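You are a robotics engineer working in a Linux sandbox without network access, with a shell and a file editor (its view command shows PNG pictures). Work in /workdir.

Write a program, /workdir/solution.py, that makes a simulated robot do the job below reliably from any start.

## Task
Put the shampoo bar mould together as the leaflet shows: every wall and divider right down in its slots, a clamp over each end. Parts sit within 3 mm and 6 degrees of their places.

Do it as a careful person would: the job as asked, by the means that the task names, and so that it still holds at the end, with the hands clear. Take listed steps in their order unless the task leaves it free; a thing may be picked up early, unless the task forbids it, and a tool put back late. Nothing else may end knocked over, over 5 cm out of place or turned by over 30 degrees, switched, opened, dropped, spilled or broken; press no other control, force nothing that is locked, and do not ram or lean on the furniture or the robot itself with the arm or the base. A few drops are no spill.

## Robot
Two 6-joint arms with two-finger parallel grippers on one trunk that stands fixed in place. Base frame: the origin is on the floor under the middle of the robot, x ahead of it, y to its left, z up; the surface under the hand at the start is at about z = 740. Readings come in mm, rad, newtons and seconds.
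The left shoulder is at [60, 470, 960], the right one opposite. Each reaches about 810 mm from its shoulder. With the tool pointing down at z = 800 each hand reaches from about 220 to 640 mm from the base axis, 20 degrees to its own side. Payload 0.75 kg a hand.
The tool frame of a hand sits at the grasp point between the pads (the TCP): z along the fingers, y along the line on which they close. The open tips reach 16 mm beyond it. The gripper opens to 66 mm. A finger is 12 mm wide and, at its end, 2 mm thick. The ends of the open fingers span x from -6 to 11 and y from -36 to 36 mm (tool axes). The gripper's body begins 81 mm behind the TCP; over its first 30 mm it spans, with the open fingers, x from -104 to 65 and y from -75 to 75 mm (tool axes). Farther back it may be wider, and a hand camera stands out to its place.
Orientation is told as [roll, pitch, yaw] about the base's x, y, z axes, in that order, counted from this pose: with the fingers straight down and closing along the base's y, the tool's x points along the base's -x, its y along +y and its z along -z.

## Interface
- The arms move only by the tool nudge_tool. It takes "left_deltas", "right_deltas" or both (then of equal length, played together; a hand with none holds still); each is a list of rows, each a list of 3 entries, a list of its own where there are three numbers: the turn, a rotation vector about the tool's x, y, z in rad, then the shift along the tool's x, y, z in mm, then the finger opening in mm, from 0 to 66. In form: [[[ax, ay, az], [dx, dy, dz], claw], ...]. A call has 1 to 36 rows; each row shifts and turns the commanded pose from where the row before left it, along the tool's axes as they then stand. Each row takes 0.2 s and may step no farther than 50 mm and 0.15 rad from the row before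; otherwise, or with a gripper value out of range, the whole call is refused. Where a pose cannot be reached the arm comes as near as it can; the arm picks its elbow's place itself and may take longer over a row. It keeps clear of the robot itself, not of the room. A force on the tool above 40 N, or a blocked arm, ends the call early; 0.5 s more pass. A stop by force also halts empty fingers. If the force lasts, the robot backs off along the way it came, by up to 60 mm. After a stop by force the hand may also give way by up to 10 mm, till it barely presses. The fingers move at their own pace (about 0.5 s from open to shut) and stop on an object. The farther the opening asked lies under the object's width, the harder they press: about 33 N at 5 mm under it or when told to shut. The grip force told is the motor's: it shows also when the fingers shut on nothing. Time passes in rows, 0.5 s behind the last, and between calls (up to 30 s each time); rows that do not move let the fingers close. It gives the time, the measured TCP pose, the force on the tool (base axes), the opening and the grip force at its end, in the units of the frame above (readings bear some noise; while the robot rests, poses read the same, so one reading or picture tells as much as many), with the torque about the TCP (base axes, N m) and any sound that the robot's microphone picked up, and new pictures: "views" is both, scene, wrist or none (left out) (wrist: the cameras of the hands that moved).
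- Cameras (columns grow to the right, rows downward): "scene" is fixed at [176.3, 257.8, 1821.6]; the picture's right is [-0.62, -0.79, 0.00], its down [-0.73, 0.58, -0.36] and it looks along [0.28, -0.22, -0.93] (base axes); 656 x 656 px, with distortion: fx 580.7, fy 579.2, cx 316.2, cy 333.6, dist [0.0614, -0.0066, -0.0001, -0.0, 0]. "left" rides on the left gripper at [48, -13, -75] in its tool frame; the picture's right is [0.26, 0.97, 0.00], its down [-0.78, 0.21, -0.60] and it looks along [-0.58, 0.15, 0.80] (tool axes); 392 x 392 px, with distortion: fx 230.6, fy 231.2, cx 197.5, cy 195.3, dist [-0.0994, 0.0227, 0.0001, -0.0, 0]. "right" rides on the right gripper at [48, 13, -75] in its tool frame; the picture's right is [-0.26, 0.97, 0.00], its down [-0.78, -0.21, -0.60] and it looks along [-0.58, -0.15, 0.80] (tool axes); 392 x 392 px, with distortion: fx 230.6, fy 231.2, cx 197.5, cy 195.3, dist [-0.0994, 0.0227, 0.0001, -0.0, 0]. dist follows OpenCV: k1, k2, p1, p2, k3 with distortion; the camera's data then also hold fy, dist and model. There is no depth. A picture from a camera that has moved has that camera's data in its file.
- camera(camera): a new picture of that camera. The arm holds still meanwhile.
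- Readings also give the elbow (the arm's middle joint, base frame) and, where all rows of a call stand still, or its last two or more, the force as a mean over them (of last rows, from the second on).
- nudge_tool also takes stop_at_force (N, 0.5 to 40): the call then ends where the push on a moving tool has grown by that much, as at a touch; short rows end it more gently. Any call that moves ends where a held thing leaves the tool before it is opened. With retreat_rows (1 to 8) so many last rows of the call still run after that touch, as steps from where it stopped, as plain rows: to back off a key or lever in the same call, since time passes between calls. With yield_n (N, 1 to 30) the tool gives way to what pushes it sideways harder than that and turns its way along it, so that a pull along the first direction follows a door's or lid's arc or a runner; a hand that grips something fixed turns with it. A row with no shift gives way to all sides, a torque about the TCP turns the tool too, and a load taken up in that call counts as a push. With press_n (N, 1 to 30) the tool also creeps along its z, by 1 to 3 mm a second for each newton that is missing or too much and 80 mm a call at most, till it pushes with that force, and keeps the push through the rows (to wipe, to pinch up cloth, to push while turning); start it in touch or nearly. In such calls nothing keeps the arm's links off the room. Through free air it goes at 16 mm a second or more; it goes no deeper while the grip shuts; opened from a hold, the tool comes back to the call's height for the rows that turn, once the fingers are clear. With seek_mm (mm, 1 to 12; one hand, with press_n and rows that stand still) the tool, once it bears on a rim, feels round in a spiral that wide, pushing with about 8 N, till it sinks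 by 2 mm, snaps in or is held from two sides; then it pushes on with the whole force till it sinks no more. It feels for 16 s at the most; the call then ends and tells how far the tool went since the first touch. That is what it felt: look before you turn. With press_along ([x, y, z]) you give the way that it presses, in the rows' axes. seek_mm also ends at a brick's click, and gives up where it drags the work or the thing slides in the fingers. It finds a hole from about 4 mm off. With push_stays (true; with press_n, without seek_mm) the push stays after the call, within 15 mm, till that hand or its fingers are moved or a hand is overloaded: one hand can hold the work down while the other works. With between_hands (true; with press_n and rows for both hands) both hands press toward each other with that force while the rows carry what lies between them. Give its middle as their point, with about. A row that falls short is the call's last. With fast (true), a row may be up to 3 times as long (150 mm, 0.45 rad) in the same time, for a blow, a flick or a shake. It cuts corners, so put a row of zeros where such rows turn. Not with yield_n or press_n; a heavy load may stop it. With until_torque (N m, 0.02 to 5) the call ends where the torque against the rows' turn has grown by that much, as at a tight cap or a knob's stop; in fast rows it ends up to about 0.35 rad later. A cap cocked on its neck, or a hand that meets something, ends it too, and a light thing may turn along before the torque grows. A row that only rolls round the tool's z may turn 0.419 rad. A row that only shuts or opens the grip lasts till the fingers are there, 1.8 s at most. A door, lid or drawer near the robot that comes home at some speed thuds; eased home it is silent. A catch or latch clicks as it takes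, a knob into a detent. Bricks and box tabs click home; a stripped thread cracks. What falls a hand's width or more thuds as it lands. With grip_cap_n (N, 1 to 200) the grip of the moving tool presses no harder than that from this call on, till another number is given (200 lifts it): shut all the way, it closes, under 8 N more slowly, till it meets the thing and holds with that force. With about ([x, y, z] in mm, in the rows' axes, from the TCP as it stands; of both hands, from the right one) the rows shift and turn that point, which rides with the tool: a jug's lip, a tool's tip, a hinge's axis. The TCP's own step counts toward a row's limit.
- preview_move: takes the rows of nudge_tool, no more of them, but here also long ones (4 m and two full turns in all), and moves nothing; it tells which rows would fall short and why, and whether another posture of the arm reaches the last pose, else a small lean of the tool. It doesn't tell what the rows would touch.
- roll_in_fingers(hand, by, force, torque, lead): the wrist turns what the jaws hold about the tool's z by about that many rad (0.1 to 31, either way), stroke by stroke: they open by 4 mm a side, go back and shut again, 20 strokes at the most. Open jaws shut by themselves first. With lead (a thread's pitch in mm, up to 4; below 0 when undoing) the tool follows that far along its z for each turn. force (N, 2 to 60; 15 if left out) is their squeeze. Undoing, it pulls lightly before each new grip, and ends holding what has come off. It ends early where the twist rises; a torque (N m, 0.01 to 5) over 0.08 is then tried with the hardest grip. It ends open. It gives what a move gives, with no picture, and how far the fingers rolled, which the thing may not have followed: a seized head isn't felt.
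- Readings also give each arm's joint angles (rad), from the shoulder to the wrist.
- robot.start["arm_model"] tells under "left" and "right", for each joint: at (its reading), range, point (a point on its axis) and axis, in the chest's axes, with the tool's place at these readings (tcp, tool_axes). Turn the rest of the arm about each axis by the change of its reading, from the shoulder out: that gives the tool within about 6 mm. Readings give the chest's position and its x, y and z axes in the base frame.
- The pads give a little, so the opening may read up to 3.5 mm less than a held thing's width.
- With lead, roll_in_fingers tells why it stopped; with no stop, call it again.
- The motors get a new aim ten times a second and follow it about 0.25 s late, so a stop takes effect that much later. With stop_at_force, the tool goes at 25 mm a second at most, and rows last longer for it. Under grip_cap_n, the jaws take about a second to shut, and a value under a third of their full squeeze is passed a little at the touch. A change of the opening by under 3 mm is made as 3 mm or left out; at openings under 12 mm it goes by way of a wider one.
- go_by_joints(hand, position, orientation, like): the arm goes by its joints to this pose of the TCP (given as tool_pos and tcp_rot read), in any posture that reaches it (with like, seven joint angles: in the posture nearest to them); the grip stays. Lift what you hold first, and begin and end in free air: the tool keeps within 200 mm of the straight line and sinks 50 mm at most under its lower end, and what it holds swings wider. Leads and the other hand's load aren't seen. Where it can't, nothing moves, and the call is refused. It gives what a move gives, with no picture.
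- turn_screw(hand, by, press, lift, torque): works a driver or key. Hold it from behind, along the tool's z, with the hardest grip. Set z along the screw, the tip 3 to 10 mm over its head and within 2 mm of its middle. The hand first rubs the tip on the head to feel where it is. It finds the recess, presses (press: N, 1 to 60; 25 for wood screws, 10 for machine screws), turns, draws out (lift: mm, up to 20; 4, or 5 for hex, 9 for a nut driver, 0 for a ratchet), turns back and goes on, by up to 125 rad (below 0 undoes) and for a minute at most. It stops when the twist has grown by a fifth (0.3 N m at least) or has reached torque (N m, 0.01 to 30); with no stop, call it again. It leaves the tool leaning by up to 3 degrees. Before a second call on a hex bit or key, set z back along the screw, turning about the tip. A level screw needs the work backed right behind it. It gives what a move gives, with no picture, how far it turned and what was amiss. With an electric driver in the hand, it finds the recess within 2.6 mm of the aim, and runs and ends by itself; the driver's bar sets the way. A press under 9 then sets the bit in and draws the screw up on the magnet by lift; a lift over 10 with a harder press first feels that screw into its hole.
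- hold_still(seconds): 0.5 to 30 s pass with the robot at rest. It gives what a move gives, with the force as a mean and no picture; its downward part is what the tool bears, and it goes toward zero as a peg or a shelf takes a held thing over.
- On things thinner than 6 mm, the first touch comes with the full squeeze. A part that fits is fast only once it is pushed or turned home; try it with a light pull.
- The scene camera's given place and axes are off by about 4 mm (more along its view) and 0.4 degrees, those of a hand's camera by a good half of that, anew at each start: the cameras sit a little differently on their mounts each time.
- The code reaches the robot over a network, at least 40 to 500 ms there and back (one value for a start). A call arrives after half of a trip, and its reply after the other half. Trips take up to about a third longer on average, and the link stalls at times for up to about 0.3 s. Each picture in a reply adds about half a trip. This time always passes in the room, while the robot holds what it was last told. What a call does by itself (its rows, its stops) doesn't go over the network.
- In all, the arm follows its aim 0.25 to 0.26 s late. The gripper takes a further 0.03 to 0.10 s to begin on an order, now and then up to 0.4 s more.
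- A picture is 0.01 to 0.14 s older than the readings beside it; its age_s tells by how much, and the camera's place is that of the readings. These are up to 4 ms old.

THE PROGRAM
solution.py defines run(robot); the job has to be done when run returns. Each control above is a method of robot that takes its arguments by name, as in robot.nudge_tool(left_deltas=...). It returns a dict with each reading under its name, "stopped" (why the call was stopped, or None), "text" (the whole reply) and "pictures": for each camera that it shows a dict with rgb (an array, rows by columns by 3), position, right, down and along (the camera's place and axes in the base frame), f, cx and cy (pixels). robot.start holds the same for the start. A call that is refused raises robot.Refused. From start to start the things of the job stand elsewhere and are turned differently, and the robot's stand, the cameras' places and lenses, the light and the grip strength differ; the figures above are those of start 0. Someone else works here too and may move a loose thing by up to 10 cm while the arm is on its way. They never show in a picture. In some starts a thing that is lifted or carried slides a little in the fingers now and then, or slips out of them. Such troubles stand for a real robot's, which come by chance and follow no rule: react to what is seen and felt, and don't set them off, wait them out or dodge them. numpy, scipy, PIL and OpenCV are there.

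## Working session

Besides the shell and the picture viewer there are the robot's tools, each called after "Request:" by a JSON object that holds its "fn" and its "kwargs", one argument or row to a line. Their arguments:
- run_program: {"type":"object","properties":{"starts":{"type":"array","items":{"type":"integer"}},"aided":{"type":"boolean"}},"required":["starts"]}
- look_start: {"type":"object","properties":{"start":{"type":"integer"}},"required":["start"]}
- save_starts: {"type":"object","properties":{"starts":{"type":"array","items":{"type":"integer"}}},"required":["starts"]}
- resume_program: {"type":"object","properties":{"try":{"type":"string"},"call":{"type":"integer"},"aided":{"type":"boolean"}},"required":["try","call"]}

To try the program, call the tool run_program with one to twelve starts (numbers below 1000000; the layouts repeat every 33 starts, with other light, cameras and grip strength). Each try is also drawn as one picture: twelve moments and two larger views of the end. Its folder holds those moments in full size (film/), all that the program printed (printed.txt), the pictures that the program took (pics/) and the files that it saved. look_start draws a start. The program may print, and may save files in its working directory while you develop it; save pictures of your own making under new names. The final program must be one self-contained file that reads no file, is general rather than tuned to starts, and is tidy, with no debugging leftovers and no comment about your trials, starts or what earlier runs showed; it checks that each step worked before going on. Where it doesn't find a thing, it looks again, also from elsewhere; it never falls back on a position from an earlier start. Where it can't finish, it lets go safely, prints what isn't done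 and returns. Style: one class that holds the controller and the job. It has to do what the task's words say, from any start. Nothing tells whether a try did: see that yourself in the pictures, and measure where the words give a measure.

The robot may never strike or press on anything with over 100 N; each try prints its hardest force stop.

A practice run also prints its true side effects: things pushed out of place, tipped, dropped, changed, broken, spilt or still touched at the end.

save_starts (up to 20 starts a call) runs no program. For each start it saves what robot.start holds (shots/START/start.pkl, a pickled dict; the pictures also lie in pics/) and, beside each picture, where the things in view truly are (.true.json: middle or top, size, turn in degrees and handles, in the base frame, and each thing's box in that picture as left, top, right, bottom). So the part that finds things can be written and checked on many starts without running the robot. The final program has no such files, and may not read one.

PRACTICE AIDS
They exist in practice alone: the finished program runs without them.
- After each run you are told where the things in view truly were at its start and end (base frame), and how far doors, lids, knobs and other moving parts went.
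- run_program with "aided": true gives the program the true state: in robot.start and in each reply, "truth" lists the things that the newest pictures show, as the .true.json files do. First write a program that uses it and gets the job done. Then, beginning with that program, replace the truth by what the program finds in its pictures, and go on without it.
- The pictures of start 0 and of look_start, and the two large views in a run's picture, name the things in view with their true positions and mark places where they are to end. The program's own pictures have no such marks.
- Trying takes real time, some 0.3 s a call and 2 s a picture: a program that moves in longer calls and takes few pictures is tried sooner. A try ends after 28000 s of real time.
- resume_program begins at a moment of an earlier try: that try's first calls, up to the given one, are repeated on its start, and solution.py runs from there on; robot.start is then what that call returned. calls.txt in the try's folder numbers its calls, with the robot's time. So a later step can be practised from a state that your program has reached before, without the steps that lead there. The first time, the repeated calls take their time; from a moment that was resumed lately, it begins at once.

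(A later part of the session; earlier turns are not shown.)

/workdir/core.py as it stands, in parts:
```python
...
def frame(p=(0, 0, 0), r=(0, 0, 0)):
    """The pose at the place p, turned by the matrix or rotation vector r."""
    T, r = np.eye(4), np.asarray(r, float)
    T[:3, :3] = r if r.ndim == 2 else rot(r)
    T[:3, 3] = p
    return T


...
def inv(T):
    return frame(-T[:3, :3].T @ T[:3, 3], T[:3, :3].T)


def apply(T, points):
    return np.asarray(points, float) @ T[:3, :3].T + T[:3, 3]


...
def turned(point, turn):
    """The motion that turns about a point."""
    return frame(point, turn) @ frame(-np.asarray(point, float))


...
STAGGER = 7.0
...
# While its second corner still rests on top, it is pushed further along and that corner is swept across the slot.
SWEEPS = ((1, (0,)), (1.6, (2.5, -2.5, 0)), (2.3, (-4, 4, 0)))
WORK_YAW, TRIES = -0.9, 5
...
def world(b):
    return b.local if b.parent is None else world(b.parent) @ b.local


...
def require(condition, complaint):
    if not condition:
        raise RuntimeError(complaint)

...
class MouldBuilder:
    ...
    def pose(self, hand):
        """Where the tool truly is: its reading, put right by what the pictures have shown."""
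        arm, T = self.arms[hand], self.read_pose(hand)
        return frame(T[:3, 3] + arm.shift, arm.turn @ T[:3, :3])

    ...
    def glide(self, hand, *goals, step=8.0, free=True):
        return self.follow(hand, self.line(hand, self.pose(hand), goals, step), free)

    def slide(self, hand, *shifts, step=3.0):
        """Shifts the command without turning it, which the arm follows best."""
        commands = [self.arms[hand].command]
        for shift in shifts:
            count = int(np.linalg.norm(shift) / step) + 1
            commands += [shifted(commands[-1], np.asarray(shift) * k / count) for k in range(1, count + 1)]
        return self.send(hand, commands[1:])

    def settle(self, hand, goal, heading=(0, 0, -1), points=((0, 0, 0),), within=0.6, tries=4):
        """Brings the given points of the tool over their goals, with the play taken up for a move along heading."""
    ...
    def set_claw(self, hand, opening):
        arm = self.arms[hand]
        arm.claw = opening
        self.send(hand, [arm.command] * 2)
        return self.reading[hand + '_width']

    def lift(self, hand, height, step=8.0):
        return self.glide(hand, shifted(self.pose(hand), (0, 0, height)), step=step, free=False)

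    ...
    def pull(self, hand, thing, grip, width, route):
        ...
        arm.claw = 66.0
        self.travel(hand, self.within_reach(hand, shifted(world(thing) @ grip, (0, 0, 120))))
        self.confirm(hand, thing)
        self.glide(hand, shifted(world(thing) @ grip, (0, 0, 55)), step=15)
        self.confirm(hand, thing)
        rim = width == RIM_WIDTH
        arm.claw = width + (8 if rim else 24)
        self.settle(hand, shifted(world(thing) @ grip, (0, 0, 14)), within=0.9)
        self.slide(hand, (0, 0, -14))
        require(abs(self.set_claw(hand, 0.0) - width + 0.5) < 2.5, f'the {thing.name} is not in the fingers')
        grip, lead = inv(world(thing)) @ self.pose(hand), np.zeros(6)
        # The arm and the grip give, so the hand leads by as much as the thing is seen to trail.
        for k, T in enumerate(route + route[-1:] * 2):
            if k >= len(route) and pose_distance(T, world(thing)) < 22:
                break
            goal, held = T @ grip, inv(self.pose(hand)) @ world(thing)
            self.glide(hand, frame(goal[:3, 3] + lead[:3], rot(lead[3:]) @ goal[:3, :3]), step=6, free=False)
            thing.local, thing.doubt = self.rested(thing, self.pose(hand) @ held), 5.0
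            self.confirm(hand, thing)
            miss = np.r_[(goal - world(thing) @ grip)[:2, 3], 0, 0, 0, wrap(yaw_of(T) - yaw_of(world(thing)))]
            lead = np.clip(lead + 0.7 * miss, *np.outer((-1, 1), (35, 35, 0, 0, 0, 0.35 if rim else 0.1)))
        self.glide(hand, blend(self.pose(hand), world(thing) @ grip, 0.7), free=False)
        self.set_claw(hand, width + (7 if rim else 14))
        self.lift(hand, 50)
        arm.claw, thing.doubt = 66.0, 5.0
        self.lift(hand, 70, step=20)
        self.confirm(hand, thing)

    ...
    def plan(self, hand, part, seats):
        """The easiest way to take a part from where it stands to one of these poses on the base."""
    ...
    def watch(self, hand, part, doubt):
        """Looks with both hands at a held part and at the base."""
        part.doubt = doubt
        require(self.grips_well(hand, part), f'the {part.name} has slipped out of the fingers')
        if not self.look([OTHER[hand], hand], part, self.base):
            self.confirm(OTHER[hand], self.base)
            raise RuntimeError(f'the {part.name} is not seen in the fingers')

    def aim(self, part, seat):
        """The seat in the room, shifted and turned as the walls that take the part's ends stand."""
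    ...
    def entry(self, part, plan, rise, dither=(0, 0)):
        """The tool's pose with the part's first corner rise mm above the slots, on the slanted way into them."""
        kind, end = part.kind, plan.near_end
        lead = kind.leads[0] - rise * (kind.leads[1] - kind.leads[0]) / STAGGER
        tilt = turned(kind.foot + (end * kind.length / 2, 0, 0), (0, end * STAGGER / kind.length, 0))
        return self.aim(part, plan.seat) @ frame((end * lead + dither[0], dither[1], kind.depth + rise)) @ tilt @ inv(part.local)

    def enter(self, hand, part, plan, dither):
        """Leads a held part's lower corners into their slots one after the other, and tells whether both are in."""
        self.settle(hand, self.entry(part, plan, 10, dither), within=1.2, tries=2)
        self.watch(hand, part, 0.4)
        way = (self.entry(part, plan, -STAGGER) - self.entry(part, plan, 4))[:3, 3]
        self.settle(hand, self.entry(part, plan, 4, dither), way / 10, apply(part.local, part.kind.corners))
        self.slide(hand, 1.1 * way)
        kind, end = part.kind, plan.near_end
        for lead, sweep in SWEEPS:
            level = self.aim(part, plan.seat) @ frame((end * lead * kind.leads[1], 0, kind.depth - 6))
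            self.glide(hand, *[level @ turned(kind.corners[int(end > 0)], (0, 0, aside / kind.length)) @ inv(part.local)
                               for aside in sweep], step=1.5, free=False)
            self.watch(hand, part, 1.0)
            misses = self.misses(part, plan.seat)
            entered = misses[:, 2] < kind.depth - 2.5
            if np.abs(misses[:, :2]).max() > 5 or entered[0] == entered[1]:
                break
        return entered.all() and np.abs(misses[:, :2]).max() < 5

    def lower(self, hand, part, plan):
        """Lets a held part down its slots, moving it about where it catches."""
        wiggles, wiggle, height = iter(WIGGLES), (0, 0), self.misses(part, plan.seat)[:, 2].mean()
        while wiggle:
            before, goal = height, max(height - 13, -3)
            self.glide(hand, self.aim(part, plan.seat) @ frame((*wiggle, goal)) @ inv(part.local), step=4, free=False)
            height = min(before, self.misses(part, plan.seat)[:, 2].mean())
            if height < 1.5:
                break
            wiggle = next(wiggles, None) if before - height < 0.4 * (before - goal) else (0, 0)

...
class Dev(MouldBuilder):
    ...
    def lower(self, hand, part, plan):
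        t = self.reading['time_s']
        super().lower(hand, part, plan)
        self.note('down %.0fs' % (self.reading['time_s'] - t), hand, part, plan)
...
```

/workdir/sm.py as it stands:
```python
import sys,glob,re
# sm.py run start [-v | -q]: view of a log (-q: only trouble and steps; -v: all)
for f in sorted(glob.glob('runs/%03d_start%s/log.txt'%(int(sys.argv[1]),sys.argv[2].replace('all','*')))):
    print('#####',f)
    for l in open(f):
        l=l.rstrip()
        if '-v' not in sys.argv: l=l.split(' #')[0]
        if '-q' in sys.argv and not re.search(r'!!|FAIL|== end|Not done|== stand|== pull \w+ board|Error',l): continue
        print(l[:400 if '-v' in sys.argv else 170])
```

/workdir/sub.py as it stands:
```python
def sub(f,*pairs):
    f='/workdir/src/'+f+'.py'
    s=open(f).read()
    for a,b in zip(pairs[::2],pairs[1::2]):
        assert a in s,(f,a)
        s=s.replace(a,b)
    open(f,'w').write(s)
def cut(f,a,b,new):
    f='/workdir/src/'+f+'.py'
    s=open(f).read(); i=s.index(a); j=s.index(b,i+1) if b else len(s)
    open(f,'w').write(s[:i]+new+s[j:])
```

```bash
cd /workdir && cat src/a_geom.py src/b_arm.py src/d_vis.py
```

```text
"""Puts the shampoo bar mould together.

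Lengths are in mm and angles in rad. Poses are 4 x 4 matrices. The things on the bench are box models whose
edges are fitted to the pictures; the arms are steered in joint space, where their play can be allowed for.
"""
import itertools
from types import SimpleNamespace as NS

import cv2
import numpy as np
from scipy.linalg import block_diag
from scipy.spatial.transform import Rotation


# ---------------------------------------------------------------- poses

def rot(v):
    return cv2.Rodrigues(np.asarray(v, float))[0]


def rotvec(R):
    return Rotation.from_matrix(R).as_rotvec()


def frame(p=(0, 0, 0), r=(0, 0, 0)):
    """The pose at the place p, turned by the matrix or rotation vector r."""
    T, r = np.eye(4), np.asarray(r, float)
    T[:3, :3] = r if r.ndim == 2 else rot(r)
    T[:3, 3] = p
    return T


def flat(x, y, z, yaw=0.0):
    return frame((x, y, z), (0, 0, yaw))


def yaw_of(T):
    return np.arctan2(T[1, 0], T[0, 0])


def wrap(angle, period=2 * np.pi):
    return (angle + period / 2) % period - period / 2


def inv(T):
    return frame(-T[:3, :3].T @ T[:3, 3], T[:3, :3].T)


def apply(T, points):
    return np.asarray(points, float) @ T[:3, :3].T + T[:3, 3]


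def twist(d):
    return frame(d[:3], d[3:])


def untwist(T):
    return np.r_[T[:3, 3], rotvec(T[:3, :3])]


def blend(A, B, share):
    return A @ twist(share * untwist(inv(A) @ B))


def shifted(T, shift):
    return frame(T[:3, 3] + shift, T[:3, :3])


def turned(point, turn):
    """The motion that turns about a point."""
    return frame(point, turn) @ frame(-np.asarray(point, float))


# ---------------------------------------------------------------- arms

HANDS = ('left', 'right')
SIDE = {'left': 1, 'right': -1}
OTHER = {'left': 'right', 'right': 'left'}
UPPER_ARM, FOREARM, HAND = np.array([59.55, 0, 300]), 300.0, 199.7
JOINT_RANGE = np.array([[-3.0, -1.75, 0.23, -1.5, 0.2, -3.0], [3.0, 1.215, 3.0, 1.5, 2.17, 3.0]])
COMMAND_RANGE = np.array([[-3.04, -1.8, 0.205, -3.0, 0.1, -3.04], [3.04, 1.2205, 3.1, 3.0, 2.19, 3.04]])
JOINT_PLAY = np.array([2.8, 15, 7.5, 2.5, 2.5, 3]) * 1e-3
FINGERS_DOWN = np.diag([-1.0, 1, -1])
FINGER_TIP = 16.0
TRAVEL_Z = 905.0
# The front edge and the top of the deck on which the arms stand.
DECK_X, DECK_Z = 200.0, 845.0
# Balls (x, y, z, radius) that enclose a hand and its cameras.
HAND_BALLS = np.array([(0, 0, -5, 38), (0, 0, -50, 55), (-70, 0, -100, 42), (40, 0, -95, 35), (0, 45, -95, 35),
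                       (0, -45, -95, 35), (0, 0, -150, 55), (0, 0, -200, 45)], float)


def shoulder(hand):
    return np.array([60, 470 * SIDE[hand], 960.0])


def forward(hand, q):
    s = -SIDE[hand]
    waist, forearm = rot((0, 0, s * q[0])), rot((0, q[1] + q[2], 0))
    wrist = shoulder(hand) + waist @ (rot((0, q[1], 0)) @ UPPER_ARM + FOREARM * forearm[:, 2])
    R = waist @ forearm @ rot((0, 0, s * q[3])) @ rot((0, q[4], 0)) @ rot((0, 0, s * q[5]))
    return frame(wrist + HAND * R[:, 2], R)


def wrist_of(T):
    return T[:3, 3] - HAND * T[:3, 2]


def arm_balls(hand, T):
    """Balls that enclose the whole arm with its tool at T."""
    q = inverse(hand, T)
    elbow = shoulder(hand) + rot((0, 0, -SIDE[hand] * q[0])) @ rot((0, q[1], 0)) @ UPPER_ARM
    links = np.vstack([np.linspace(shoulder(hand), elbow, 9), np.linspace(elbow, wrist_of(T), 9)])
    return np.vstack([np.c_[links, np.full(len(links), 52)], np.c_[apply(T, HAND_BALLS[:, :3]), HAND_BALLS[:, 3]]])


def deck_room(T):
    """How far a hand at T is from the robot's deck."""
    x, _, z = apply(T, HAND_BALLS[:, :3]).T
    return (np.hypot(np.maximum(x - DECK_X, 0), np.maximum(z - DECK_Z, 0)) - HAND_BALLS[:, 3]).min()


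def bearing(hand, T):
    return np.arctan2(*(T[:3, 3] - shoulder(hand))[1::-1])


def inverse(hand, T):
    """The joint angles for a tool pose, elbow up; beyond its reach the arm points that way."""
    s, upper = -SIDE[hand], np.linalg.norm(UPPER_ARM)
    x, y, z = wrist_of(T) - shoulder(hand)
    bend = np.arccos(np.clip((x * x + y * y + z * z - upper ** 2 - FOREARM ** 2) / (2 * upper * FOREARM), -1, 1))
    pitch = np.arctan2(np.hypot(x, y), z) - np.arctan2(FOREARM * np.sin(bend), upper + FOREARM * np.cos(bend))
    kink, waist = np.arctan2(UPPER_ARM[0], UPPER_ARM[2]), np.arctan2(y, x)
    W = (rot((0, 0, waist)) @ rot((0, pitch + bend, 0))).T @ T[:3, :3]
    return np.array([s * waist, pitch - kink, bend + kink, s * np.arctan2(W[1, 2], W[0, 2]),
                     np.arccos(np.clip(W[2, 2], -1, 1)), s * np.arctan2(W[2, 1], -W[2, 0])])


def joint_room(q):
    """How far the joints are from their nearest limit."""
    return min((q - JOINT_RANGE[0]).min(), (JOINT_RANGE[1] - q).min())


def joint_rates(hand, q):
    """How the tool shifts and turns with each joint."""
    back = inv(forward(hand, q))
    return np.stack([untwist(back @ forward(hand, q + 1e-4 * e)) / 1e-4 for e in np.eye(6)], 1)


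def usual_sag(q):
    """By how much the command differs from the reading of joints that bear the arm's weight."""
    return np.array([0, -0.028 * np.sin(q[1] + 0.2), -0.008, 0, 0, 0])


def pose_distance(A, B):
    d = untwist(inv(A) @ B)
    return np.linalg.norm(d[:3]) + 100 * np.linalg.norm(d[3:])


def strain(q):
    """A cost for postures near the limits, where the arm is hard to steer finely."""
    room = joint_room(q)
    return 100.0 - room if room < 0.03 else 4 * max(0, 0.25 - room) + 2 * max(0, 0.8 - q[2]) + 2 * max(0, 0.55 - q[4])


def hold(tips, lean):
    """The tool's pose with its fingertips at a point, closing along y and leaning toward -x, where its camera is."""
    return frame(tips, (0, -lean, 0)) @ frame(r=FINGERS_DOWN) @ frame((0, 0, -FINGER_TIP))


# ---------------------------------------------------------------- seeing

FINGER_OPENINGS = (4, 30, 66)
# The two fingers in the left hand's picture at those openings; the right hand's picture is its mirror image.
FINGER_OUTLINES = np.array([
    [[(-9, 400), (-9, 180), (50, 163), (198, 141), (196, 160), (144, 400)],
     [(207, 400), (201, 162), (208, 145), (330, 226), (400, 236), (400, 400)]],
    [[(-9, 400), (-9, 154), (25, 160), (166, 134), (166, 152), (74, 400)],
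     [(250, 400), (229, 173), (238, 152), (360, 232), (400, 238), (400, 400)]],
    [[(-9, 400), (-9, 135), (10, 133), (122, 123), (122, 148), (10, 400)],
     [(304, 400), (266, 182), (277, 163), (380, 220), (400, 220), (400, 400)]]], float)


LINE_POINTS, LINE_POWER = 10, 0.6


def project(picture, X):
    xy = X[..., :2] / np.maximum(X[..., 2:], 1e-3)
    r2 = np.minimum((xy * xy).sum(-1, keepdims=True), 3.0)
    k1, k2 = picture['dist'][:2]
    return xy * (1 + r2 * (k1 + r2 * k2)) * [picture['f'], picture['fy']] + [picture['cx'], picture['cy']]


def unproject(picture, uv):
    xy = seen = (uv - [picture['cx'], picture['cy']]) / [picture['f'], picture['fy']]
    k1, k2 = picture['dist'][:2]
    for _ in range(8):
        r2 = (xy * xy).sum(-1, keepdims=True)
        xy = seen / (1 + r2 * (k1 + r2 * k2))
    return np.concatenate([xy, np.ones_like(xy[..., :1])], -1)


def camera_pose(picture):
    U, _, V = np.linalg.svd(np.array([picture['right'], picture['down'], picture['along']], float).T)
    return frame(picture['position'], U @ V)


def make_view(picture, camera, hand=None, opening=0.0):
    """A picture with its camera's body and with a mask over the hand's own fingers."""
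    mask = np.zeros(picture['rgb'].shape[:2], np.uint8)
    if hand:
        outlines = np.tensordot([np.interp(opening, FINGER_OPENINGS, e) for e in np.eye(3)], FINGER_OUTLINES, 1)
        if hand == 'right':
            outlines[..., 0] = 2 * picture['cx'] - outlines[..., 0]
        for outline in outlines:
            cv2.fillPoly(mask, [outline.round().astype(np.int32)], 1)
        mask = cv2.dilate(mask, np.ones((9, 9), np.uint8))
    return NS(picture=picture, camera=camera, image=picture['rgb'].astype(np.float32), mask=mask.astype(np.float32))


def unmasked(view):
    return NS(**{**vars(view), 'mask': 0 * view.mask})


def sample(image, uv):
    grid = uv.reshape(len(uv), -1, 2).astype(np.float32)
    values = cv2.remap(image, grid[..., 0], grid[..., 1], cv2.INTER_LINEAR, borderMode=cv2.BORDER_REPLICATE)
    return values.reshape(uv.shape[:-1] + image.shape[2:])


def cast(origin, rays, bodies):
    """What each ray meets first: how far along it, the material, the face's normal and the body's index."""
    far = np.where(rays[:, 2] < -1e-6, (TABLE_Z - 6 - origin[2]) / np.minimum(rays[:, 2], -1e-6), 1e6)
    material, normal, owner = np.full(len(rays), TABLE), np.tile([0., 0, 1], (len(rays), 1)), np.full(len(rays), -1)
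    for i, b in enumerate(bodies):
        T = world(b)
        boxes, d = b.shape.boxes - apply(inv(T), origin), rays @ T[:3, :3]
        rate = 1 / np.where(np.abs(d) < 1e-9, 1e-9, d)
        t1, t2 = boxes[:, 0].min(0) * rate, boxes[:, 1].max(0) * rate
        k = np.flatnonzero(np.maximum(np.minimum(t1, t2).max(1), 0) < np.maximum(t1, t2).min(1))
        t1, t2 = boxes[:, 0] * rate[k, None], boxes[:, 1] * rate[k, None]
        entry = np.minimum(t1, t2)
        near = entry.max(2)
        near[(near > np.maximum(t1, t2).min(2)) | (near < 0)] = np.inf
        n = np.flatnonzero(near.min(1) < far[k])
        k, box = k[n], near[n].argmin(1)
        axis = entry[n, box].argmax(1)
        far[k], material[k], owner[k] = near[n, box], b.shape.materials[box], i
        normal[k] = -T[:3, :3].T[axis] * np.sign(d[k, axis])[:, None]
    return far, material, normal, owner


def visible_edges(view, bodies, spacing=3.0):
    """Points on the model edges that a view should show, with the change of colour to expect across each."""
    picture, camera = view.picture, world(view.camera)
    to_camera, eye = inv(camera), camera[:3, 3]
    X, along, owner, line = [], [], [], []
    for i, b in enumerate(bodies):
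        T = world(b)
        P, A = apply(T, b.shape.points), b.shape.along @ T[:3, :3].T
        length = np.linalg.norm(pixels(view, P + A * b.shape.step) - pixels(view, P), axis=1)
        k = in_sight(view, P) & (np.arange(len(P)) * .618034 % 1 < length / spacing)
        X.append(P[k])
        along.append(A[k])
        owner.append(np.full(k.sum(), i))
        line.append(b.shape.line[k] + 1000 * i)
    X, along, owner, line = np.vstack(X), np.vstack(along), np.concatenate(owner), np.concatenate(line)
    k = cast(eye, X - eye, bodies)[0] > 1 - 1.0 / np.linalg.norm(X - eye, axis=1)
    X, along, owner, line = X[k], along[k], owner[k], line[k]
    C = apply(to_camera, X)
    uv = project(picture, C)
    tangent = project(picture, apply(to_camera, X + .5 * along)) - uv
    across = tangent[:, ::-1] * [1, -1] / (np.linalg.norm(tangent, axis=1, keepdims=True) + 1e-9)
    rays1, rays2 = [unproject(picture, uv + s * across) @ camera[:3, :3].T for s in (-1.2, 1.2)]
    (far1, m1, n1, o1), (far2, m2, n2, o2) = cast(eye, rays1, bodies), cast(eye, rays2, bodies)
    alike = (m1 == m2) & (np.abs((n1 * n2).sum(1)) > .9)
    drop = ((rays1 * far1[:, None] - rays2 * far2[:, None]) * n1).sum(1) * alike
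    k = (~alike | (np.abs(drop) > 2)) & (np.minimum(far1, far2) > .93 * C[:, 2]) & ((o1 == owner) | (o2 == owner))
    k &= np.minimum(m1, m2) < BLACK
    change = COLOURS[m2] - COLOURS[m1]
    change[:, 0] += .3 * (np.abs(n2[:, 2]) - np.abs(n1[:, 2]) - np.sign(drop))
    # The points of one line share their errors, so a long line counts for less than its length.
    weight = np.minimum(1, LINE_POINTS / np.bincount(line[k], minlength=1)[line[k]]) ** LINE_POWER
    return NS(X=X[k], owner=owner[k], uv=uv[k], across=across[k], change=change[k], same=(m1 == m2)[k], weight=weight,
              shiny=((m1 == STEEL) | (m2 == STEEL))[k])


def log_colour(rgb):
    return np.log(rgb + 8) @ OPPONENT.T.astype(np.float32)


def edge_score(edges, step):
    """How well changes of colour, some for each edge point, agree with what is expected there (0 to 1)."""
    expected = edges.change
    light, hue = step[..., 0], np.linalg.norm(expected[:, 1:], axis=1, keepdims=True)
    by_hue = np.einsum('nsk,nk->ns', step[..., 1:], expected[:, 1:]) / np.maximum(hue, .1)
    sure = np.clip(np.abs(expected[:, :1]) / .5, 0, 1) * np.where(edges.shiny, .3, 1)[:, None]
    by_light = np.abs(light) * np.where(light * expected[:, :1] > 0, 1, 1 - sure)
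    neutral = np.exp(-(step[..., 1] / (.25 + .5 * np.abs(light))) ** 2) * np.where(edges.same, .6, 1)[:, None]
    return np.where(hue > .4, np.tanh(np.maximum(by_hue, 0) / .3), np.tanh(by_light / .25) * neutral)


def match_edges(view, edges, reach):
    """The likeliest picture edges within reach pixels across each model edge: their offsets and scores."""
    s = np.arange(-reach - 2, reach + 2.1, .5)
    tangent = edges.across[:, ::-1] * [1, -1]
    grid = (edges.uv[:, None, None] + s[:, None, None] * edges.across[:, None, None]
            + np.array([[-1.3], [0], [1.3]]) * tangent[:, None, None])
    rgb = sample(view.image, grid).mean(2)
    colour = log_colour(rgb)
    score = edge_score(edges, (colour[:, 8:] - colour[:, :-8] + colour[:, 6:-2] - colour[:, 2:-6]) / 2)
    slope = np.linalg.norm(rgb[:, 5:-3] - rgb[:, 3:-5], axis=2)
    a, b, c = slope[:, :-2], slope[:, 1:-1], slope[:, 2:]
    peak = (b > a) & (b >= c) & (b > 4) & (sample(view.mask, grid[:, 5:-5, 1]) < .5)
    score = score[:, 1:-1] * peak
    offset = s[5:-5] + .25 * (a - c) / np.minimum(a - 2 * b + c, -1e-6) * peak
    best = np.argsort(-score, 1)[:, :3 + reach // 6]
    return np.take_along_axis(offset, best, 1), np.take_along_axis(score, best, 1)


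def edge_rates(view, edges, bodies, movers):
    """How far each edge point moves in the picture for a small twist of each mover."""
    to_camera = inv(world(view.camera))
    G = np.stack([((project(view.picture, apply(to_camera, edges.X + .1 * d)) - edges.uv) * edges.across).sum(1) / .1
                  for d in np.eye(3)], 1)
    rates = []
    for mover in movers:
        T = world(mover)
        sign = np.array([rides_on(b, mover) for b in bodies], float)[edges.owner] - rides_on(view.camera, mover)
        rates.append(sign[:, None] * np.hstack([G @ T[:3, :3], np.cross(edges.X - T[:3, 3], G) @ T[:3, :3]]))
    return np.hstack(rates)


def fit(views, bodies, free, reaches=(14, 6, 3), starts=24):
    """Moves the free bodies, each given with the twists that are one standard deviation, until the model edges lie on the pictures'.

    Each body is left with the number of its edge points that are in view (seen) and that were found (hits).
    """
    movers = [b for b, _ in free]
    sigma = block_diag(*[S[:, S.any(0)] for _, S in free])
    x, origins, rng = np.zeros(sigma.shape[1]), [b.local for b in movers], np.random.default_rng(0)
    for b in bodies:
        b.seen = b.hits = 0
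    for reach in reaches:
        found = [(view, edges) for view in views for edges in [visible_edges(view, bodies)] if len(edges.X) > 2]
        if not found:
            return 0.0
        J = np.vstack([edge_rates(view, edges, bodies, movers) for view, edges in found]) @ sigma
        offset, score = map(np.vstack, zip(*[match_edges(view, edges, reach) for view, edges in found]))
        worth = np.concatenate([edges.weight for _, edges in found])
        d = np.vstack([np.zeros(len(x)), rng.normal(size=((starts - 1) * (reach > 4), len(x)))])
        d *= np.minimum(1, .5 * reach / (np.sqrt(((d @ J.T) ** 2).mean(1, keepdims=True)) + 1e-9))
        for width in np.geomspace(max(.7, reach / 4), .7, 9):
            miss = offset - (d @ J.T)[..., None]
            w = score * np.exp(-.5 * (miss / width) ** 2)
            total = w.sum(2)
            weight = total / (total + .15) * score.max(1) * worth / max(width, .8) ** 2
            pull = (w * miss).sum(2) / (total + 1e-9) * weight
            H = (J.T * weight[:, None]) @ J + np.eye(len(x))
            d = d + np.linalg.solve(H, (pull @ J - x - d)[..., None])[..., 0]
        miss = offset - (d @ J.T)[..., None]
        merit = (score * np.exp(-.5 * miss ** 2)).max(2) @ worth - .5 * ((x + d) ** 2).sum(1)
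        best = merit.argmax()
        x += d[best]
        for b, origin, step in zip(movers, origins, (sigma @ x).reshape(-1, 6)):
            b.local = origin @ twist(step)
    hit, owner = ((np.abs(miss[best]) < 1.3) & (score > .15)).any(1), np.concatenate([edges.owner for _, edges in found])
    for i, b in enumerate(bodies):
        b.seen, b.hits = int((owner == i).sum()), int(hit[owner == i].sum())
    return merit[best]


def refit(views, bodies, b, S):
    """Fits one body anew from starts all round its pose, since other edges of it may show from there."""
    start, steps, fits = b.local, 2 * S.T[S.any(0)], []
    for step in np.vstack([np.zeros(6), steps, -steps]):
        b.local = start @ twist(step)
        fits.append((fit(views, bodies, [(b, S)], (10, 4, 3), 12), b.local))
    b.local = max(fits, key=lambda f: f[0])[1]


def pixels(view, X):
    return project(view.picture, apply(inv(world(view.camera)), X))


def pixel_size(view, point):
    return np.linalg.norm(point - world(view.camera)[:3, 3], axis=-1) / view.picture['f']


def raster(zone, pitch, z):
    """Places all over a zone (x0, x1, y0, y1)."""
    return np.mgrid[zone[0]:zone[1]:pitch, zone[2]:zone[3]:pitch, z:z + 1].reshape(3, -1).T.astype(float)


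def in_sight(view, X):
    C = apply(inv(world(view.camera)), X)
    uv, size = project(view.picture, C), np.array(view.mask.shape[::-1])
    seen = (C[:, 2] > 15) & (np.hypot(C[:, 0], C[:, 1]) < 1.6 * C[:, 2]) & (uv > 4).all(1) & (uv < size - 5).all(1)
    seen[seen] = view.mask[tuple(uv[seen].round().astype(int).T[::-1])] == 0
    return seen


def knob_likeness(view, knobs):
    """How much the picture looks at these places like a black spot among colourless things (0 to 1)."""
    uv, radius = pixels(view, knobs)[:, None], 7 / pixel_size(view, knobs)
    colour = cv2.GaussianBlur(log_colour(view.image), (0, 0), .35 * np.median(radius))
    light = colour[..., 0][view.mask == 0]
    colour -= np.median(colour[view.mask == 0][light >= np.percentile(light, 70)], 0)
    angles = np.arange(10) * np.pi / 5
    ring = sample(colour, uv + 1.9 * radius[:, None, None] * np.stack([np.cos(angles), np.sin(angles)], 1))
    spot = sample(colour, uv)
    contrast = np.tanh(np.maximum(ring[..., 0] - spot[..., 0], 0) / .4).mean(1)
    black = np.clip(-spot[:, 0, 0] - .3, 0, .6) / .6
    hue = np.linalg.norm(ring[..., 1:], axis=2).mean(1) + np.linalg.norm(spot[:, 0, 1:], axis=1)
    return contrast * black * np.clip(1.8 - 2 * hue, 0, 1) * in_sight(view, knobs)


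def distinct(scores, places, apart, count):
    """The indices of the best places that lie well apart."""
    scores, best = scores.copy(), []
    while len(best) < count and scores.max() > 0:
        best.append(scores.argmax())
        scores[np.linalg.norm(places - places[best[-1]], axis=1) < apart] = 0
    return best


def search(view, group, poses, places, pitch):
    """Tries each pose of a group's first body at each of the places; gives the best score and pose for each place."""
    scores, middle = np.zeros((len(poses), len(places))), places.mean(0)
    blur = .4 * pitch / pixel_size(view, middle)
    colour = cv2.GaussianBlur(log_colour(view.image), (0, 0), blur)
    clear = cv2.copyMakeBorder(1 - view.mask[1:-1, 1:-1], 1, 1, 1, 1, cv2.BORDER_CONSTANT, value=0)
    for k, T in enumerate(poses):
        group[0].local = shifted(T, middle)
        edges = visible_edges(unmasked(view), group, 2 + 5 * blur)
        if len(edges.X) > 7:
            uv, across = pixels(view, edges.X[:, None] + places - middle), (.7 + blur) * edges.across[:, None]
            score = edge_score(edges, sample(colour, uv + across) - sample(colour, uv - across)) * sample(clear, uv)
            scores[k] = edges.weight @ score / edges.weight.sum()
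    return scores.max(0), [poses[k] for k in scores.argmax(0)]
```

```bash
cd /workdir && cat sub.py && cat > p1.py <<'EOF'
from sub import *
cut('g_job', "    def enter(self, hand, part, plan, dither):", "    def lower(self, hand, part, plan):", '''    def corners_in(self, hand, part, plan):
        """Looks how many of a held part's lower corners are in their slots."""
        self.watch(hand, part, 1.0)
        misses = self.misses(part, plan.seat)
        return (misses[:, 2] < part.kind.depth - 2.5).sum() * (np.abs(misses[:, :2]).max() < 5)

    def enter(self, hand, part, plan, dither):
        """Leads a held part's lower corners into their slots one after the other, and tells whether both are in."""
        kind, end = part.kind, plan.near_end
        self.settle(hand, self.entry(part, plan, 10, dither), within=1.2, tries=2)
        self.watch(hand, part, 0.4)
        way = (self.entry(part, plan, -STAGGER) - self.entry(part, plan, 4))[:3, 3]
        self.settle(hand, self.entry(part, plan, 4, dither), way / 10, apply(part.local, kind.corners))
        self.slide(hand, 1.1 * way)
        self.lift(hand, -5, step=3)
        count = self.corners_in(hand, part, plan)
        for lead, sweep in SWEEPS:
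            if count == 1:
                level = self.aim(part, plan.seat) @ frame((end * lead * kind.leads[1], 0, kind.depth - 6))
                goals = [level @ turned(kind.corners[int(end > 0)], (0, 0, aside / kind.length)) @ inv(part.local) for aside in sweep]
                self.glide(hand, *goals, step=1.5, free=False)
                self.glide(hand, goals[-1], step=1.5, free=False)
                count = self.corners_in(hand, part, plan)
        return count == 2

''')
sub('c_parts', "SWEEPS = ((1, (0,)), (1.6, (2.5, -2.5, 0)), (2.3, (-4, 4, 0)))", "SWEEPS = ((1.3, (2.5, -2.5, 0)), (2.3, (-4, 4, 0)))")
EOF
python p1.py && grep -n "SWEEPS" src/*.py
```

```text
def sub(f,*pairs):
    f='/workdir/src/'+f+'.py'
    s=open(f).read()
    for a,b in zip(pairs[::2],pairs[1::2]):
        assert a in s,(f,a)
        s=s.replace(a,b)
    open(f,'w').write(s)
def cut(f,a,b,new):
    f='/workdir/src/'+f+'.py'
    s=open(f).read(); i=s.index(a); j=s.index(b,i+1) if b else len(s)
    open(f,'w').write(s[:i]+new+s[j:])
src/c_parts.py:91:SWEEPS = ((1.3, (2.5, -2.5, 0)), (2.3, (-4, 4, 0)))
src/g_job.py:310:        for lead, sweep in SWEEPS:
```

```bash
cd /workdir && python sm.py 21 19 | cut -c1-170 | head -70
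```

```text
##### runs/021_start19/log.txt
    C1 scene base [0.37 0.30] abs [74.4 254.3] yaw -91 true 161
    C2 left base [0.48 0.37] abs [108.7 247.4] yaw -88 true 161
    C3 left base [0.47 0.47] abs [97.7 269.7] yaw -89 true 161
    C4 left base [0.96 0.60] abs [-9.4 -19.3] yaw -19 true 161
    C5 scene board [0.82 0.57] abs [8.6 6.5] yaw -90 true -90
    C6 scene board [0.79 0.44] abs [7.7 -614.3] yaw -93 true -90
    C7 scene clamp [0.57 0.50] abs [-1.2 11.7 -1.5] dyaw -0 tilt 11
    L8 board 0.86 abs [5.6 4.9] yaw -87 true -90
    C9 left clamp [0.86 0.49] abs [2.7 -2.1 -0.4] dyaw 3 tilt 11
    C10 scene clamp [0.48 0.44] abs [-15.0 -165.7 -8.0] dyaw -49 tilt 10
    L11 board 0.94 abs [8.4 0.9] yaw -94 true -93
    C12 right clamp [0.66 0.62] abs [51.7 -153.2 -15.0] dyaw -51 tilt 10 lying
    L13 board 0.90 abs [8.4 0.9] yaw -95 true -93
    C14 right clamp [0.61 0.55] abs [14.9 -8.5 0.5] dyaw -2 tilt 10
    L15 board 0.89 abs [8.4 0.9] yaw -94 true -93
    C16 right clamp [0.79 0.60] abs [11.2 7.9 -0.3] dyaw -1 tilt 10
== pull left base [481.6 -23.3] -19 -> [360.0 -0.0] -54 room [48 44 39 33 33 32 35 60]
    L17 base 0.95 abs [-6.1 -14.6] yaw -18 true 161
    L18 base 0.97 abs [-6.1 -14.6] yaw -18 true 161
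  !! SETBACK the base is not in the fingers t 103.3 L 18 l w 0.0 z 773 r w 66.0 z 974
== pull left base [484.9 -18.6] -18 -> [360.0 -0.0] -54 room [46 44 42 40 41 36 41 60]
    L19 base 0.98 abs [-6.1 -14.6] yaw -18 true 161
    L20 base 0.93 abs [-6.1 -14.5] yaw -18 true 161
    L21 base 0.97 abs [-6.9 -12.3] yaw -17 true 161
    L22 base 0.96 abs [-10.3 -11.4] yaw -17 true 161
  !! stop left [494 48 778] t 128.9 e tool; the commanded pose is now the measured one []
    L23 base 0.96 abs [-22.4 -7.8] yaw -18 true 161
    L24 base 0.93 abs [-31.2 -5.8] yaw -18 true 161
    L25 base 0.95 abs [-48.6 0.6] yaw -18 true 161
    L26 base 0.82 abs [-59.3 4.5] yaw -19 true 161
    L27 base 0.81 abs [-77.3 11.4] yaw -18 true 161
    L28 base 0.71 abs [-90.3 16.4] yaw -18 true 161
    L29 base 0.73 abs [-89.2 15.5] yaw -18 true 161
    L30 base 0.68 abs [-90.9 16.1] yaw -18 true 161
    L31 base 0.87 abs [-92.4 14.4] yaw -19 true 161
   now [395.6 11.4] -19
== pick left side [525 279 780] t 156.9
    L32 base 0.69 abs [-91.9 14.5] yaw -19 true 161
    L33 side 0.95 abs [5.5 4.8 0.0] dyaw 3 tilt 0
  plan cost 0.10 tilt 0 lean -18 tips [0 0 12] w 11.2
    L34 base 0.73 abs [-91.8 14.5] yaw -19 true 161
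    L35 side 0.77 rel [-93.5 -1.3 2.2]
    L36 side 0.70 rel [-94.6 -2.9 0.1]
    L37 side 0.68 rel [-94.4 -3.0 4.6]
    L38 side 0.68 rel [-93.8 -0.8 2.5]
  !! NOT IN2 side near [-1.5 0.2 14.6] far [-1.5 2.6 13.4] F [7 -8 -3]
    L39 side 0.68 rel [-93.5 -1.6 -0.1]
    L40 side 0.66 rel [-93.6 -0.5 1.4]
  !! NOT IN1 side near [-2.6 0.7 13.2] far [-2.6 -0.6 15.3] F [-6 8 10]
    L41 side 0.66 rel [-93.3 -0.7 -0.8]
    L42 side 0.66 rel [-94.0 -2.5 4.6]
    L43 side 0.67 rel [-93.6 -2.5 3.7]
  !! NOT IN2 side near [-1.1 -2.0 15.1] far [-1.1 2.8 11.3] F [-3 5 10]
    L44 side 0.65 rel [-92.9 -1.2 0.3]
    L45 side 0.69 rel [-92.8 -1.0 2.1]
  !! NOT IN1 side near [-2.7 0.3 14.2] far [-2.6 3.1 12.7] F [-5 8 8]
    L46 side 0.67 rel [-93.6 -0.6 -0.3]
    L47 side 0.67 rel [-92.7 -1.0 2.0]
  !! NOT IN1 side near [-2.4 1.6 13.9] far [-2.4 3.9 15.2] F [-5 6 11]
    L48 side 0.68 rel [-93.1 -0.6 -0.4]
    L49 side 0.66 rel [-94.0 -1.8 4.8]
    L50 side 0.72 rel [-92.3 -3.4 9.3]
    L51 side 0.69 rel [-91.6 -4.4 3.3]
  !! NOT IN3 side near [-0.4 -0.1 15.2] far [-0.3 5.3 16.0] F [0 -1 5]
  !! SETBACK the side wall does not go into its slots t 364.4 L 51 l w 11.2 z 847 r w 66.0 z 937
== pull right base [396.4 12.3] -19 -> [360.0 -0.0] -54 room [46 46 46 46 52 53 52 60]
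    L52 base 0.77 abs [-91.5 15.4] yaw -19 true 161
    L53 base 0.81 abs [-90.2 14.9] yaw -18 true 161
    L54 base 0.86 abs [-90.9 15.8] yaw -18 true 161
```

```bash
cd /workdir && cat > p2.py <<'EOF'
from sub import *
sub('g_job', """        self.slide(hand, (0, 0, -14))
        require(abs(self.set_claw(hand, 0.0) - width + 0.5) < 2.5, f'the {thing.name} is not in the fingers')
        grip, lead = inv(world(thing)) @ self.pose(hand), np.zeros(6)
""", """        self.slide(hand, (0, 0, -14 - 5 * rim))
        self.set_claw(hand, 0.0)
        grip, lead = inv(world(thing)) @ self.pose(hand), np.array([0, 0, -2.0 * rim, 0, 0, 0])
""", """        for k, T in enumerate(route + route[-1:] * 2):
            if k >= len(route)""", """        for k, T in enumerate(route + route[-1:] * 2):
            require(abs(self.reading[hand + '_width'] - width + 0.5) < 2.5, f'the {thing.name} is not in the fingers')
            if k >= len(route)""",
"""            lead = np.clip(lead + 0.7 * miss, *np.outer((-1, 1), (35, 35, 0, 0, 0, 0.35 if rim else 0.1)))""",
"""            lead = np.clip(lead + 0.7 * miss, *np.outer((-1, 1), (35, 35, 2, 0, 0, 0.35 if rim else 0.1)))""")
EOF
python p2.py; grep -n "slip\|left the tool" runs/021_start19/calls.txt | head; sed -n 1,5p runs/021_start19/calls.txt | cut -c1-200; cat replay.py | head -40
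```

```text
1 4.5 s nudge_tool
2 5.4 s go_by_joints
3 6.5 s nudge_tool
4 11.3 s nudge_tool
5 12.2 s go_by_joints
"""replay saved looks offline: python replay.py run:start n1 n2 ... -> v/m.png"""
import sys, pickle, glob, cv2, numpy as np
import core
from core import *
class Fake:
    def __init__(s, pics, truth): s.pics, s.truth = pics, truth
    def camera(s, camera):
        p = s.pics[camera]
        return {'pictures': {camera: {**p, 'rgb': cv2.imdecode(p['rgb'], 1)}}, 'truth': s.truth}
def load(run, n):
    if ':' in run: run = rundir(run)
    state, reading, pics, truth = pickle.load(open('%s/look_%03d.pkl' % (run, n), 'rb'))
    d, hands, things = loads(state)
    m = Dev.__new__(Dev); m.__dict__.update(d); m.reading = reading; m.robot = Fake(pics, truth); m.shot = n - 1; m.taken = {}
    for b in m.boards.values(): b.shape = board_shape(b.hand) if 'board_shape' in globals() else b.shape
    return m, hands, things
def grid(ims, cols):
    while len(ims) % cols: ims.append(np.zeros_like(ims[0]))
    return np.vstack([np.hstack(ims[i:i + cols]) for i in range(0, len(ims), cols)])
def rundir(a): return 'runs/%03d_start%s' % (int(a.split(':')[0]), a.split(':')[1])
def crop(v, near, focus, text, size=400, edges=True, margin=14):
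    P = pixels(v, apply(world(focus), focus.shape.points)); n = v.mask.shape[0]
    P = P[(P > 0).all(1) & (P < n).all(1)]
    c, r = ((P.min(0) + P.max(0)) / 2, max(np.ptp(P, axis=0).max() / 2 + margin, 30)) if len(P) and margin else (np.full(2, n / 2), n / 2)
    sc = size / (2 * r)
    M = np.array([[sc, 0, size / 2 - sc * c[0]], [0, sc, size / 2 - sc * c[1]]])
    im = cv2.warpAffine(v.picture['rgb'][..., ::-1].copy(), M, (size, size), flags=cv2.INTER_CUBIC)
    e = visible_edges(v, near)
    if edges and len(e.X) > 2:
        o, s = match_edges(v, e, 3)
        for u, h in zip(e.uv * sc + M[:, 2], ((np.abs(o) < 1.3) & (s > .15)).any(1)):
            im[int(round(u[1])):int(round(u[1])) + 2, int(round(u[0])):int(round(u[0])) + 2] = (0, 255, 0) if h else (0, 0, 255)
    cv2.putText(im, text, (4, 14), 0, 0.45, (0, 255, 255), 1)
    return im
if __name__ == '__main__':
    # tokens: run:start ; n[l|r][z = zoom on the focus][p = plain, no edges][c = candidates]
    ims = []
    for a in sys.argv[1:]:
        if ':' in a: run = a; continue
        m, hands, things = load(run, int(a.rstrip('lrzpc')))
```

```bash
cd /workdir && python sm.py 21 18 | cut -c1-170 | grep -n -B8 -A8 "stop" | head -50; python sm.py 21 10 | cut -c1-170 | grep -n -B12 -A14 "sits not" | head -60
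```

```text
13-    L11 base 0.93 abs [2.7 3.7] yaw 27 true 28
14-    L12 base 0.92 abs [2.6 4.2] yaw 28 true 28
15-    L13 base 0.87 abs [2.6 4.4] yaw 28 true 28
16-    L14 base 0.85 abs [2.6 4.1] yaw 27 true 28
17-    L15 base 0.86 abs [2.3 4.1] yaw 27 true 28
18-    L16 base 0.89 abs [2.6 4.8] yaw 14 true 14
19-    L17 base 0.91 abs [-2.1 -1.2] yaw -1 true 0
20-    L18 base 0.87 abs [-7.5 -6.2] yaw -18 true -15
21:  !! stop left [358 103 785] t 87.6 e tool; the commanded pose is now the measured one []
22-    L19 base 0.65 abs [-20.9 -11.8] yaw -33 true -27
23-    L20 base 0.79 abs [-22.5 -11.7] yaw -33 true -27
24-    L21 base 0.91 abs [-23.3 -9.3] yaw -32 true -27
25-    L22 base 0.95 abs [-23.8 -9.0] yaw -33 true -27
26-   now [389.2 -3.0] -33
27-== pick left side [506 267 780] t 99.9
28-    L23 base 0.93 abs [-23.5 -9.0] yaw -33 true -27
29-    L24 side 0.94 abs [1.4 6.0 0.0] dyaw 1 tilt 0
--
162-    L106 clamp 0.80 rel [-9.2 -0.5 -0.1]
163-  in1 clamp near [-0.9 1.0 19.8] far [-0.9 0.3 21.8] F [-10 -10 -1]
164-  down 6s  near [-1.8 1.7 1.5] far [-1.8 1.6 1.5] F [-15 -14 7]
165-    L107 clamp 0.84 rel [-7.2 -0.6 -0.7]
166-  sits [0.4 1.5 -1.1 0.4 1.3 -0.4]
167-== stand up left
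168-    L108 clamp 0.85 abs [-1.1 2.0 2.0] dyaw 1 tilt 90
169-    L109 clamp 0.92 abs [-1.1 2.0 1.8] dyaw 1 tilt 90
170:  !! stop left [287 258 758] t 776.2 ): the force on the tool passed its limit at 57 N  []
171-    L110 clamp 0.91 abs [-8.2 -1.4 1.5] dyaw -3 tilt 90
172-    L111 clamp 0.86 abs [-7.8 -1.5 1.5] dyaw -2 tilt 90
173-    L112 clamp 0.95 abs [-2.7 -1.6 -3.0] dyaw -4 tilt 0
174-== pick left clamp [285 245 760] t 831.9
175-    L113 base 0.93 abs [-21.9 -9.3] yaw -46 true -42
176-    L114 clamp 0.91 abs [-3.0 -2.0 -3.0] dyaw -4 tilt 0
177-  plan cost 0.19 tilt 0 lean -12 tips [0 0 8] w 13.2
178-    L115 base 0.92 abs [-21.3 -9.1] yaw -46 true -42
68-  sits [1.2 -0.3 0.3 1.2 -0.0 0.2]
69-== pick right end [660 -176 774] t 346.9
70-    L48 base 0.92 abs [5.2 1.2] yaw -62 true -60
71-    L49 end 0.92 abs [0.4 -6.1 -0.0] dyaw -2 tilt 0
72-  plan cost 16.04 tilt 9 lean -30 tips [26 -0 6] w 8.8
73-    L50 end 0.89 rel [-2.6 -0.2 0.8]
74-    L51 end 0.85 rel [-3.1 0.3 0.5]
75-    L52 end 0.86 rel [-2.3 -0.6 0.5]
76-    L53 end 0.89 rel [-3.0 -0.7 -0.0]
77-  in2 end  near [0.4 -1.0 45.8] far [0.4 -0.9 46.2] F [5 19 -3]
78-  down 19s near [-3.1 -2.1 5.6] far [-3.1 -2.4 6.3] F [-6 -23 8]
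79-    L54 end 0.83 rel [-7.5 -0.8 0.1]
80:  !! sits not [-5.1 -0.9 1.3 -5.2 -0.8 -0.7]
81-  !! SETBACK the end wall does not sit right down t 428.7 L 54 l w 66.0 z 944 r w 23.8 z 840
82-== pick right end [311 151 789] t 433.8
83-    L55 end 0.82 rel [-7.8 -0.7 0.5]
84-  plan cost 1.94 tilt 0 lean -18 tips [26 -0 6] w 8.8
85-    L56 end 0.82 rel [-2.2 -0.5 0.2]
86-    L57 end 0.80 rel [-2.5 0.7 -0.3]
87-  !! stop right [285 160 921] t 476.5 ): the force on the tool passed its limit at 40 N  []
88-    L58 end 0.89 rel [-3.5 0.1 -0.6]
89-  !! NOT IN1 end near [-16.8 -26.2 108.4] far [-15.6 -23.6 124.3] F [3 10 2]
90-  !! stop right [286 157 1041] t 481.7 None [': joint 3 at its end (1 is at the shoulder); short by 9.0 mm and 0.017 rad)']
91-  !! stop right [290 154 1074] t 483.5 None [': joint 3 at its end (1 is at the shoulder); short by 9.0 mm and 0.017 rad)']
92-    L59 FAIL end 0.00 rel [-3.4 2.3 -2.6]
93-    L60 base 0.91 abs [4.7 1.3] yaw -62 true -61
94-  !! SETBACK the end wall is not seen in the fingers t 483.5 L 60 l w 66.0 z 944 r w 8.8 z 1074
```

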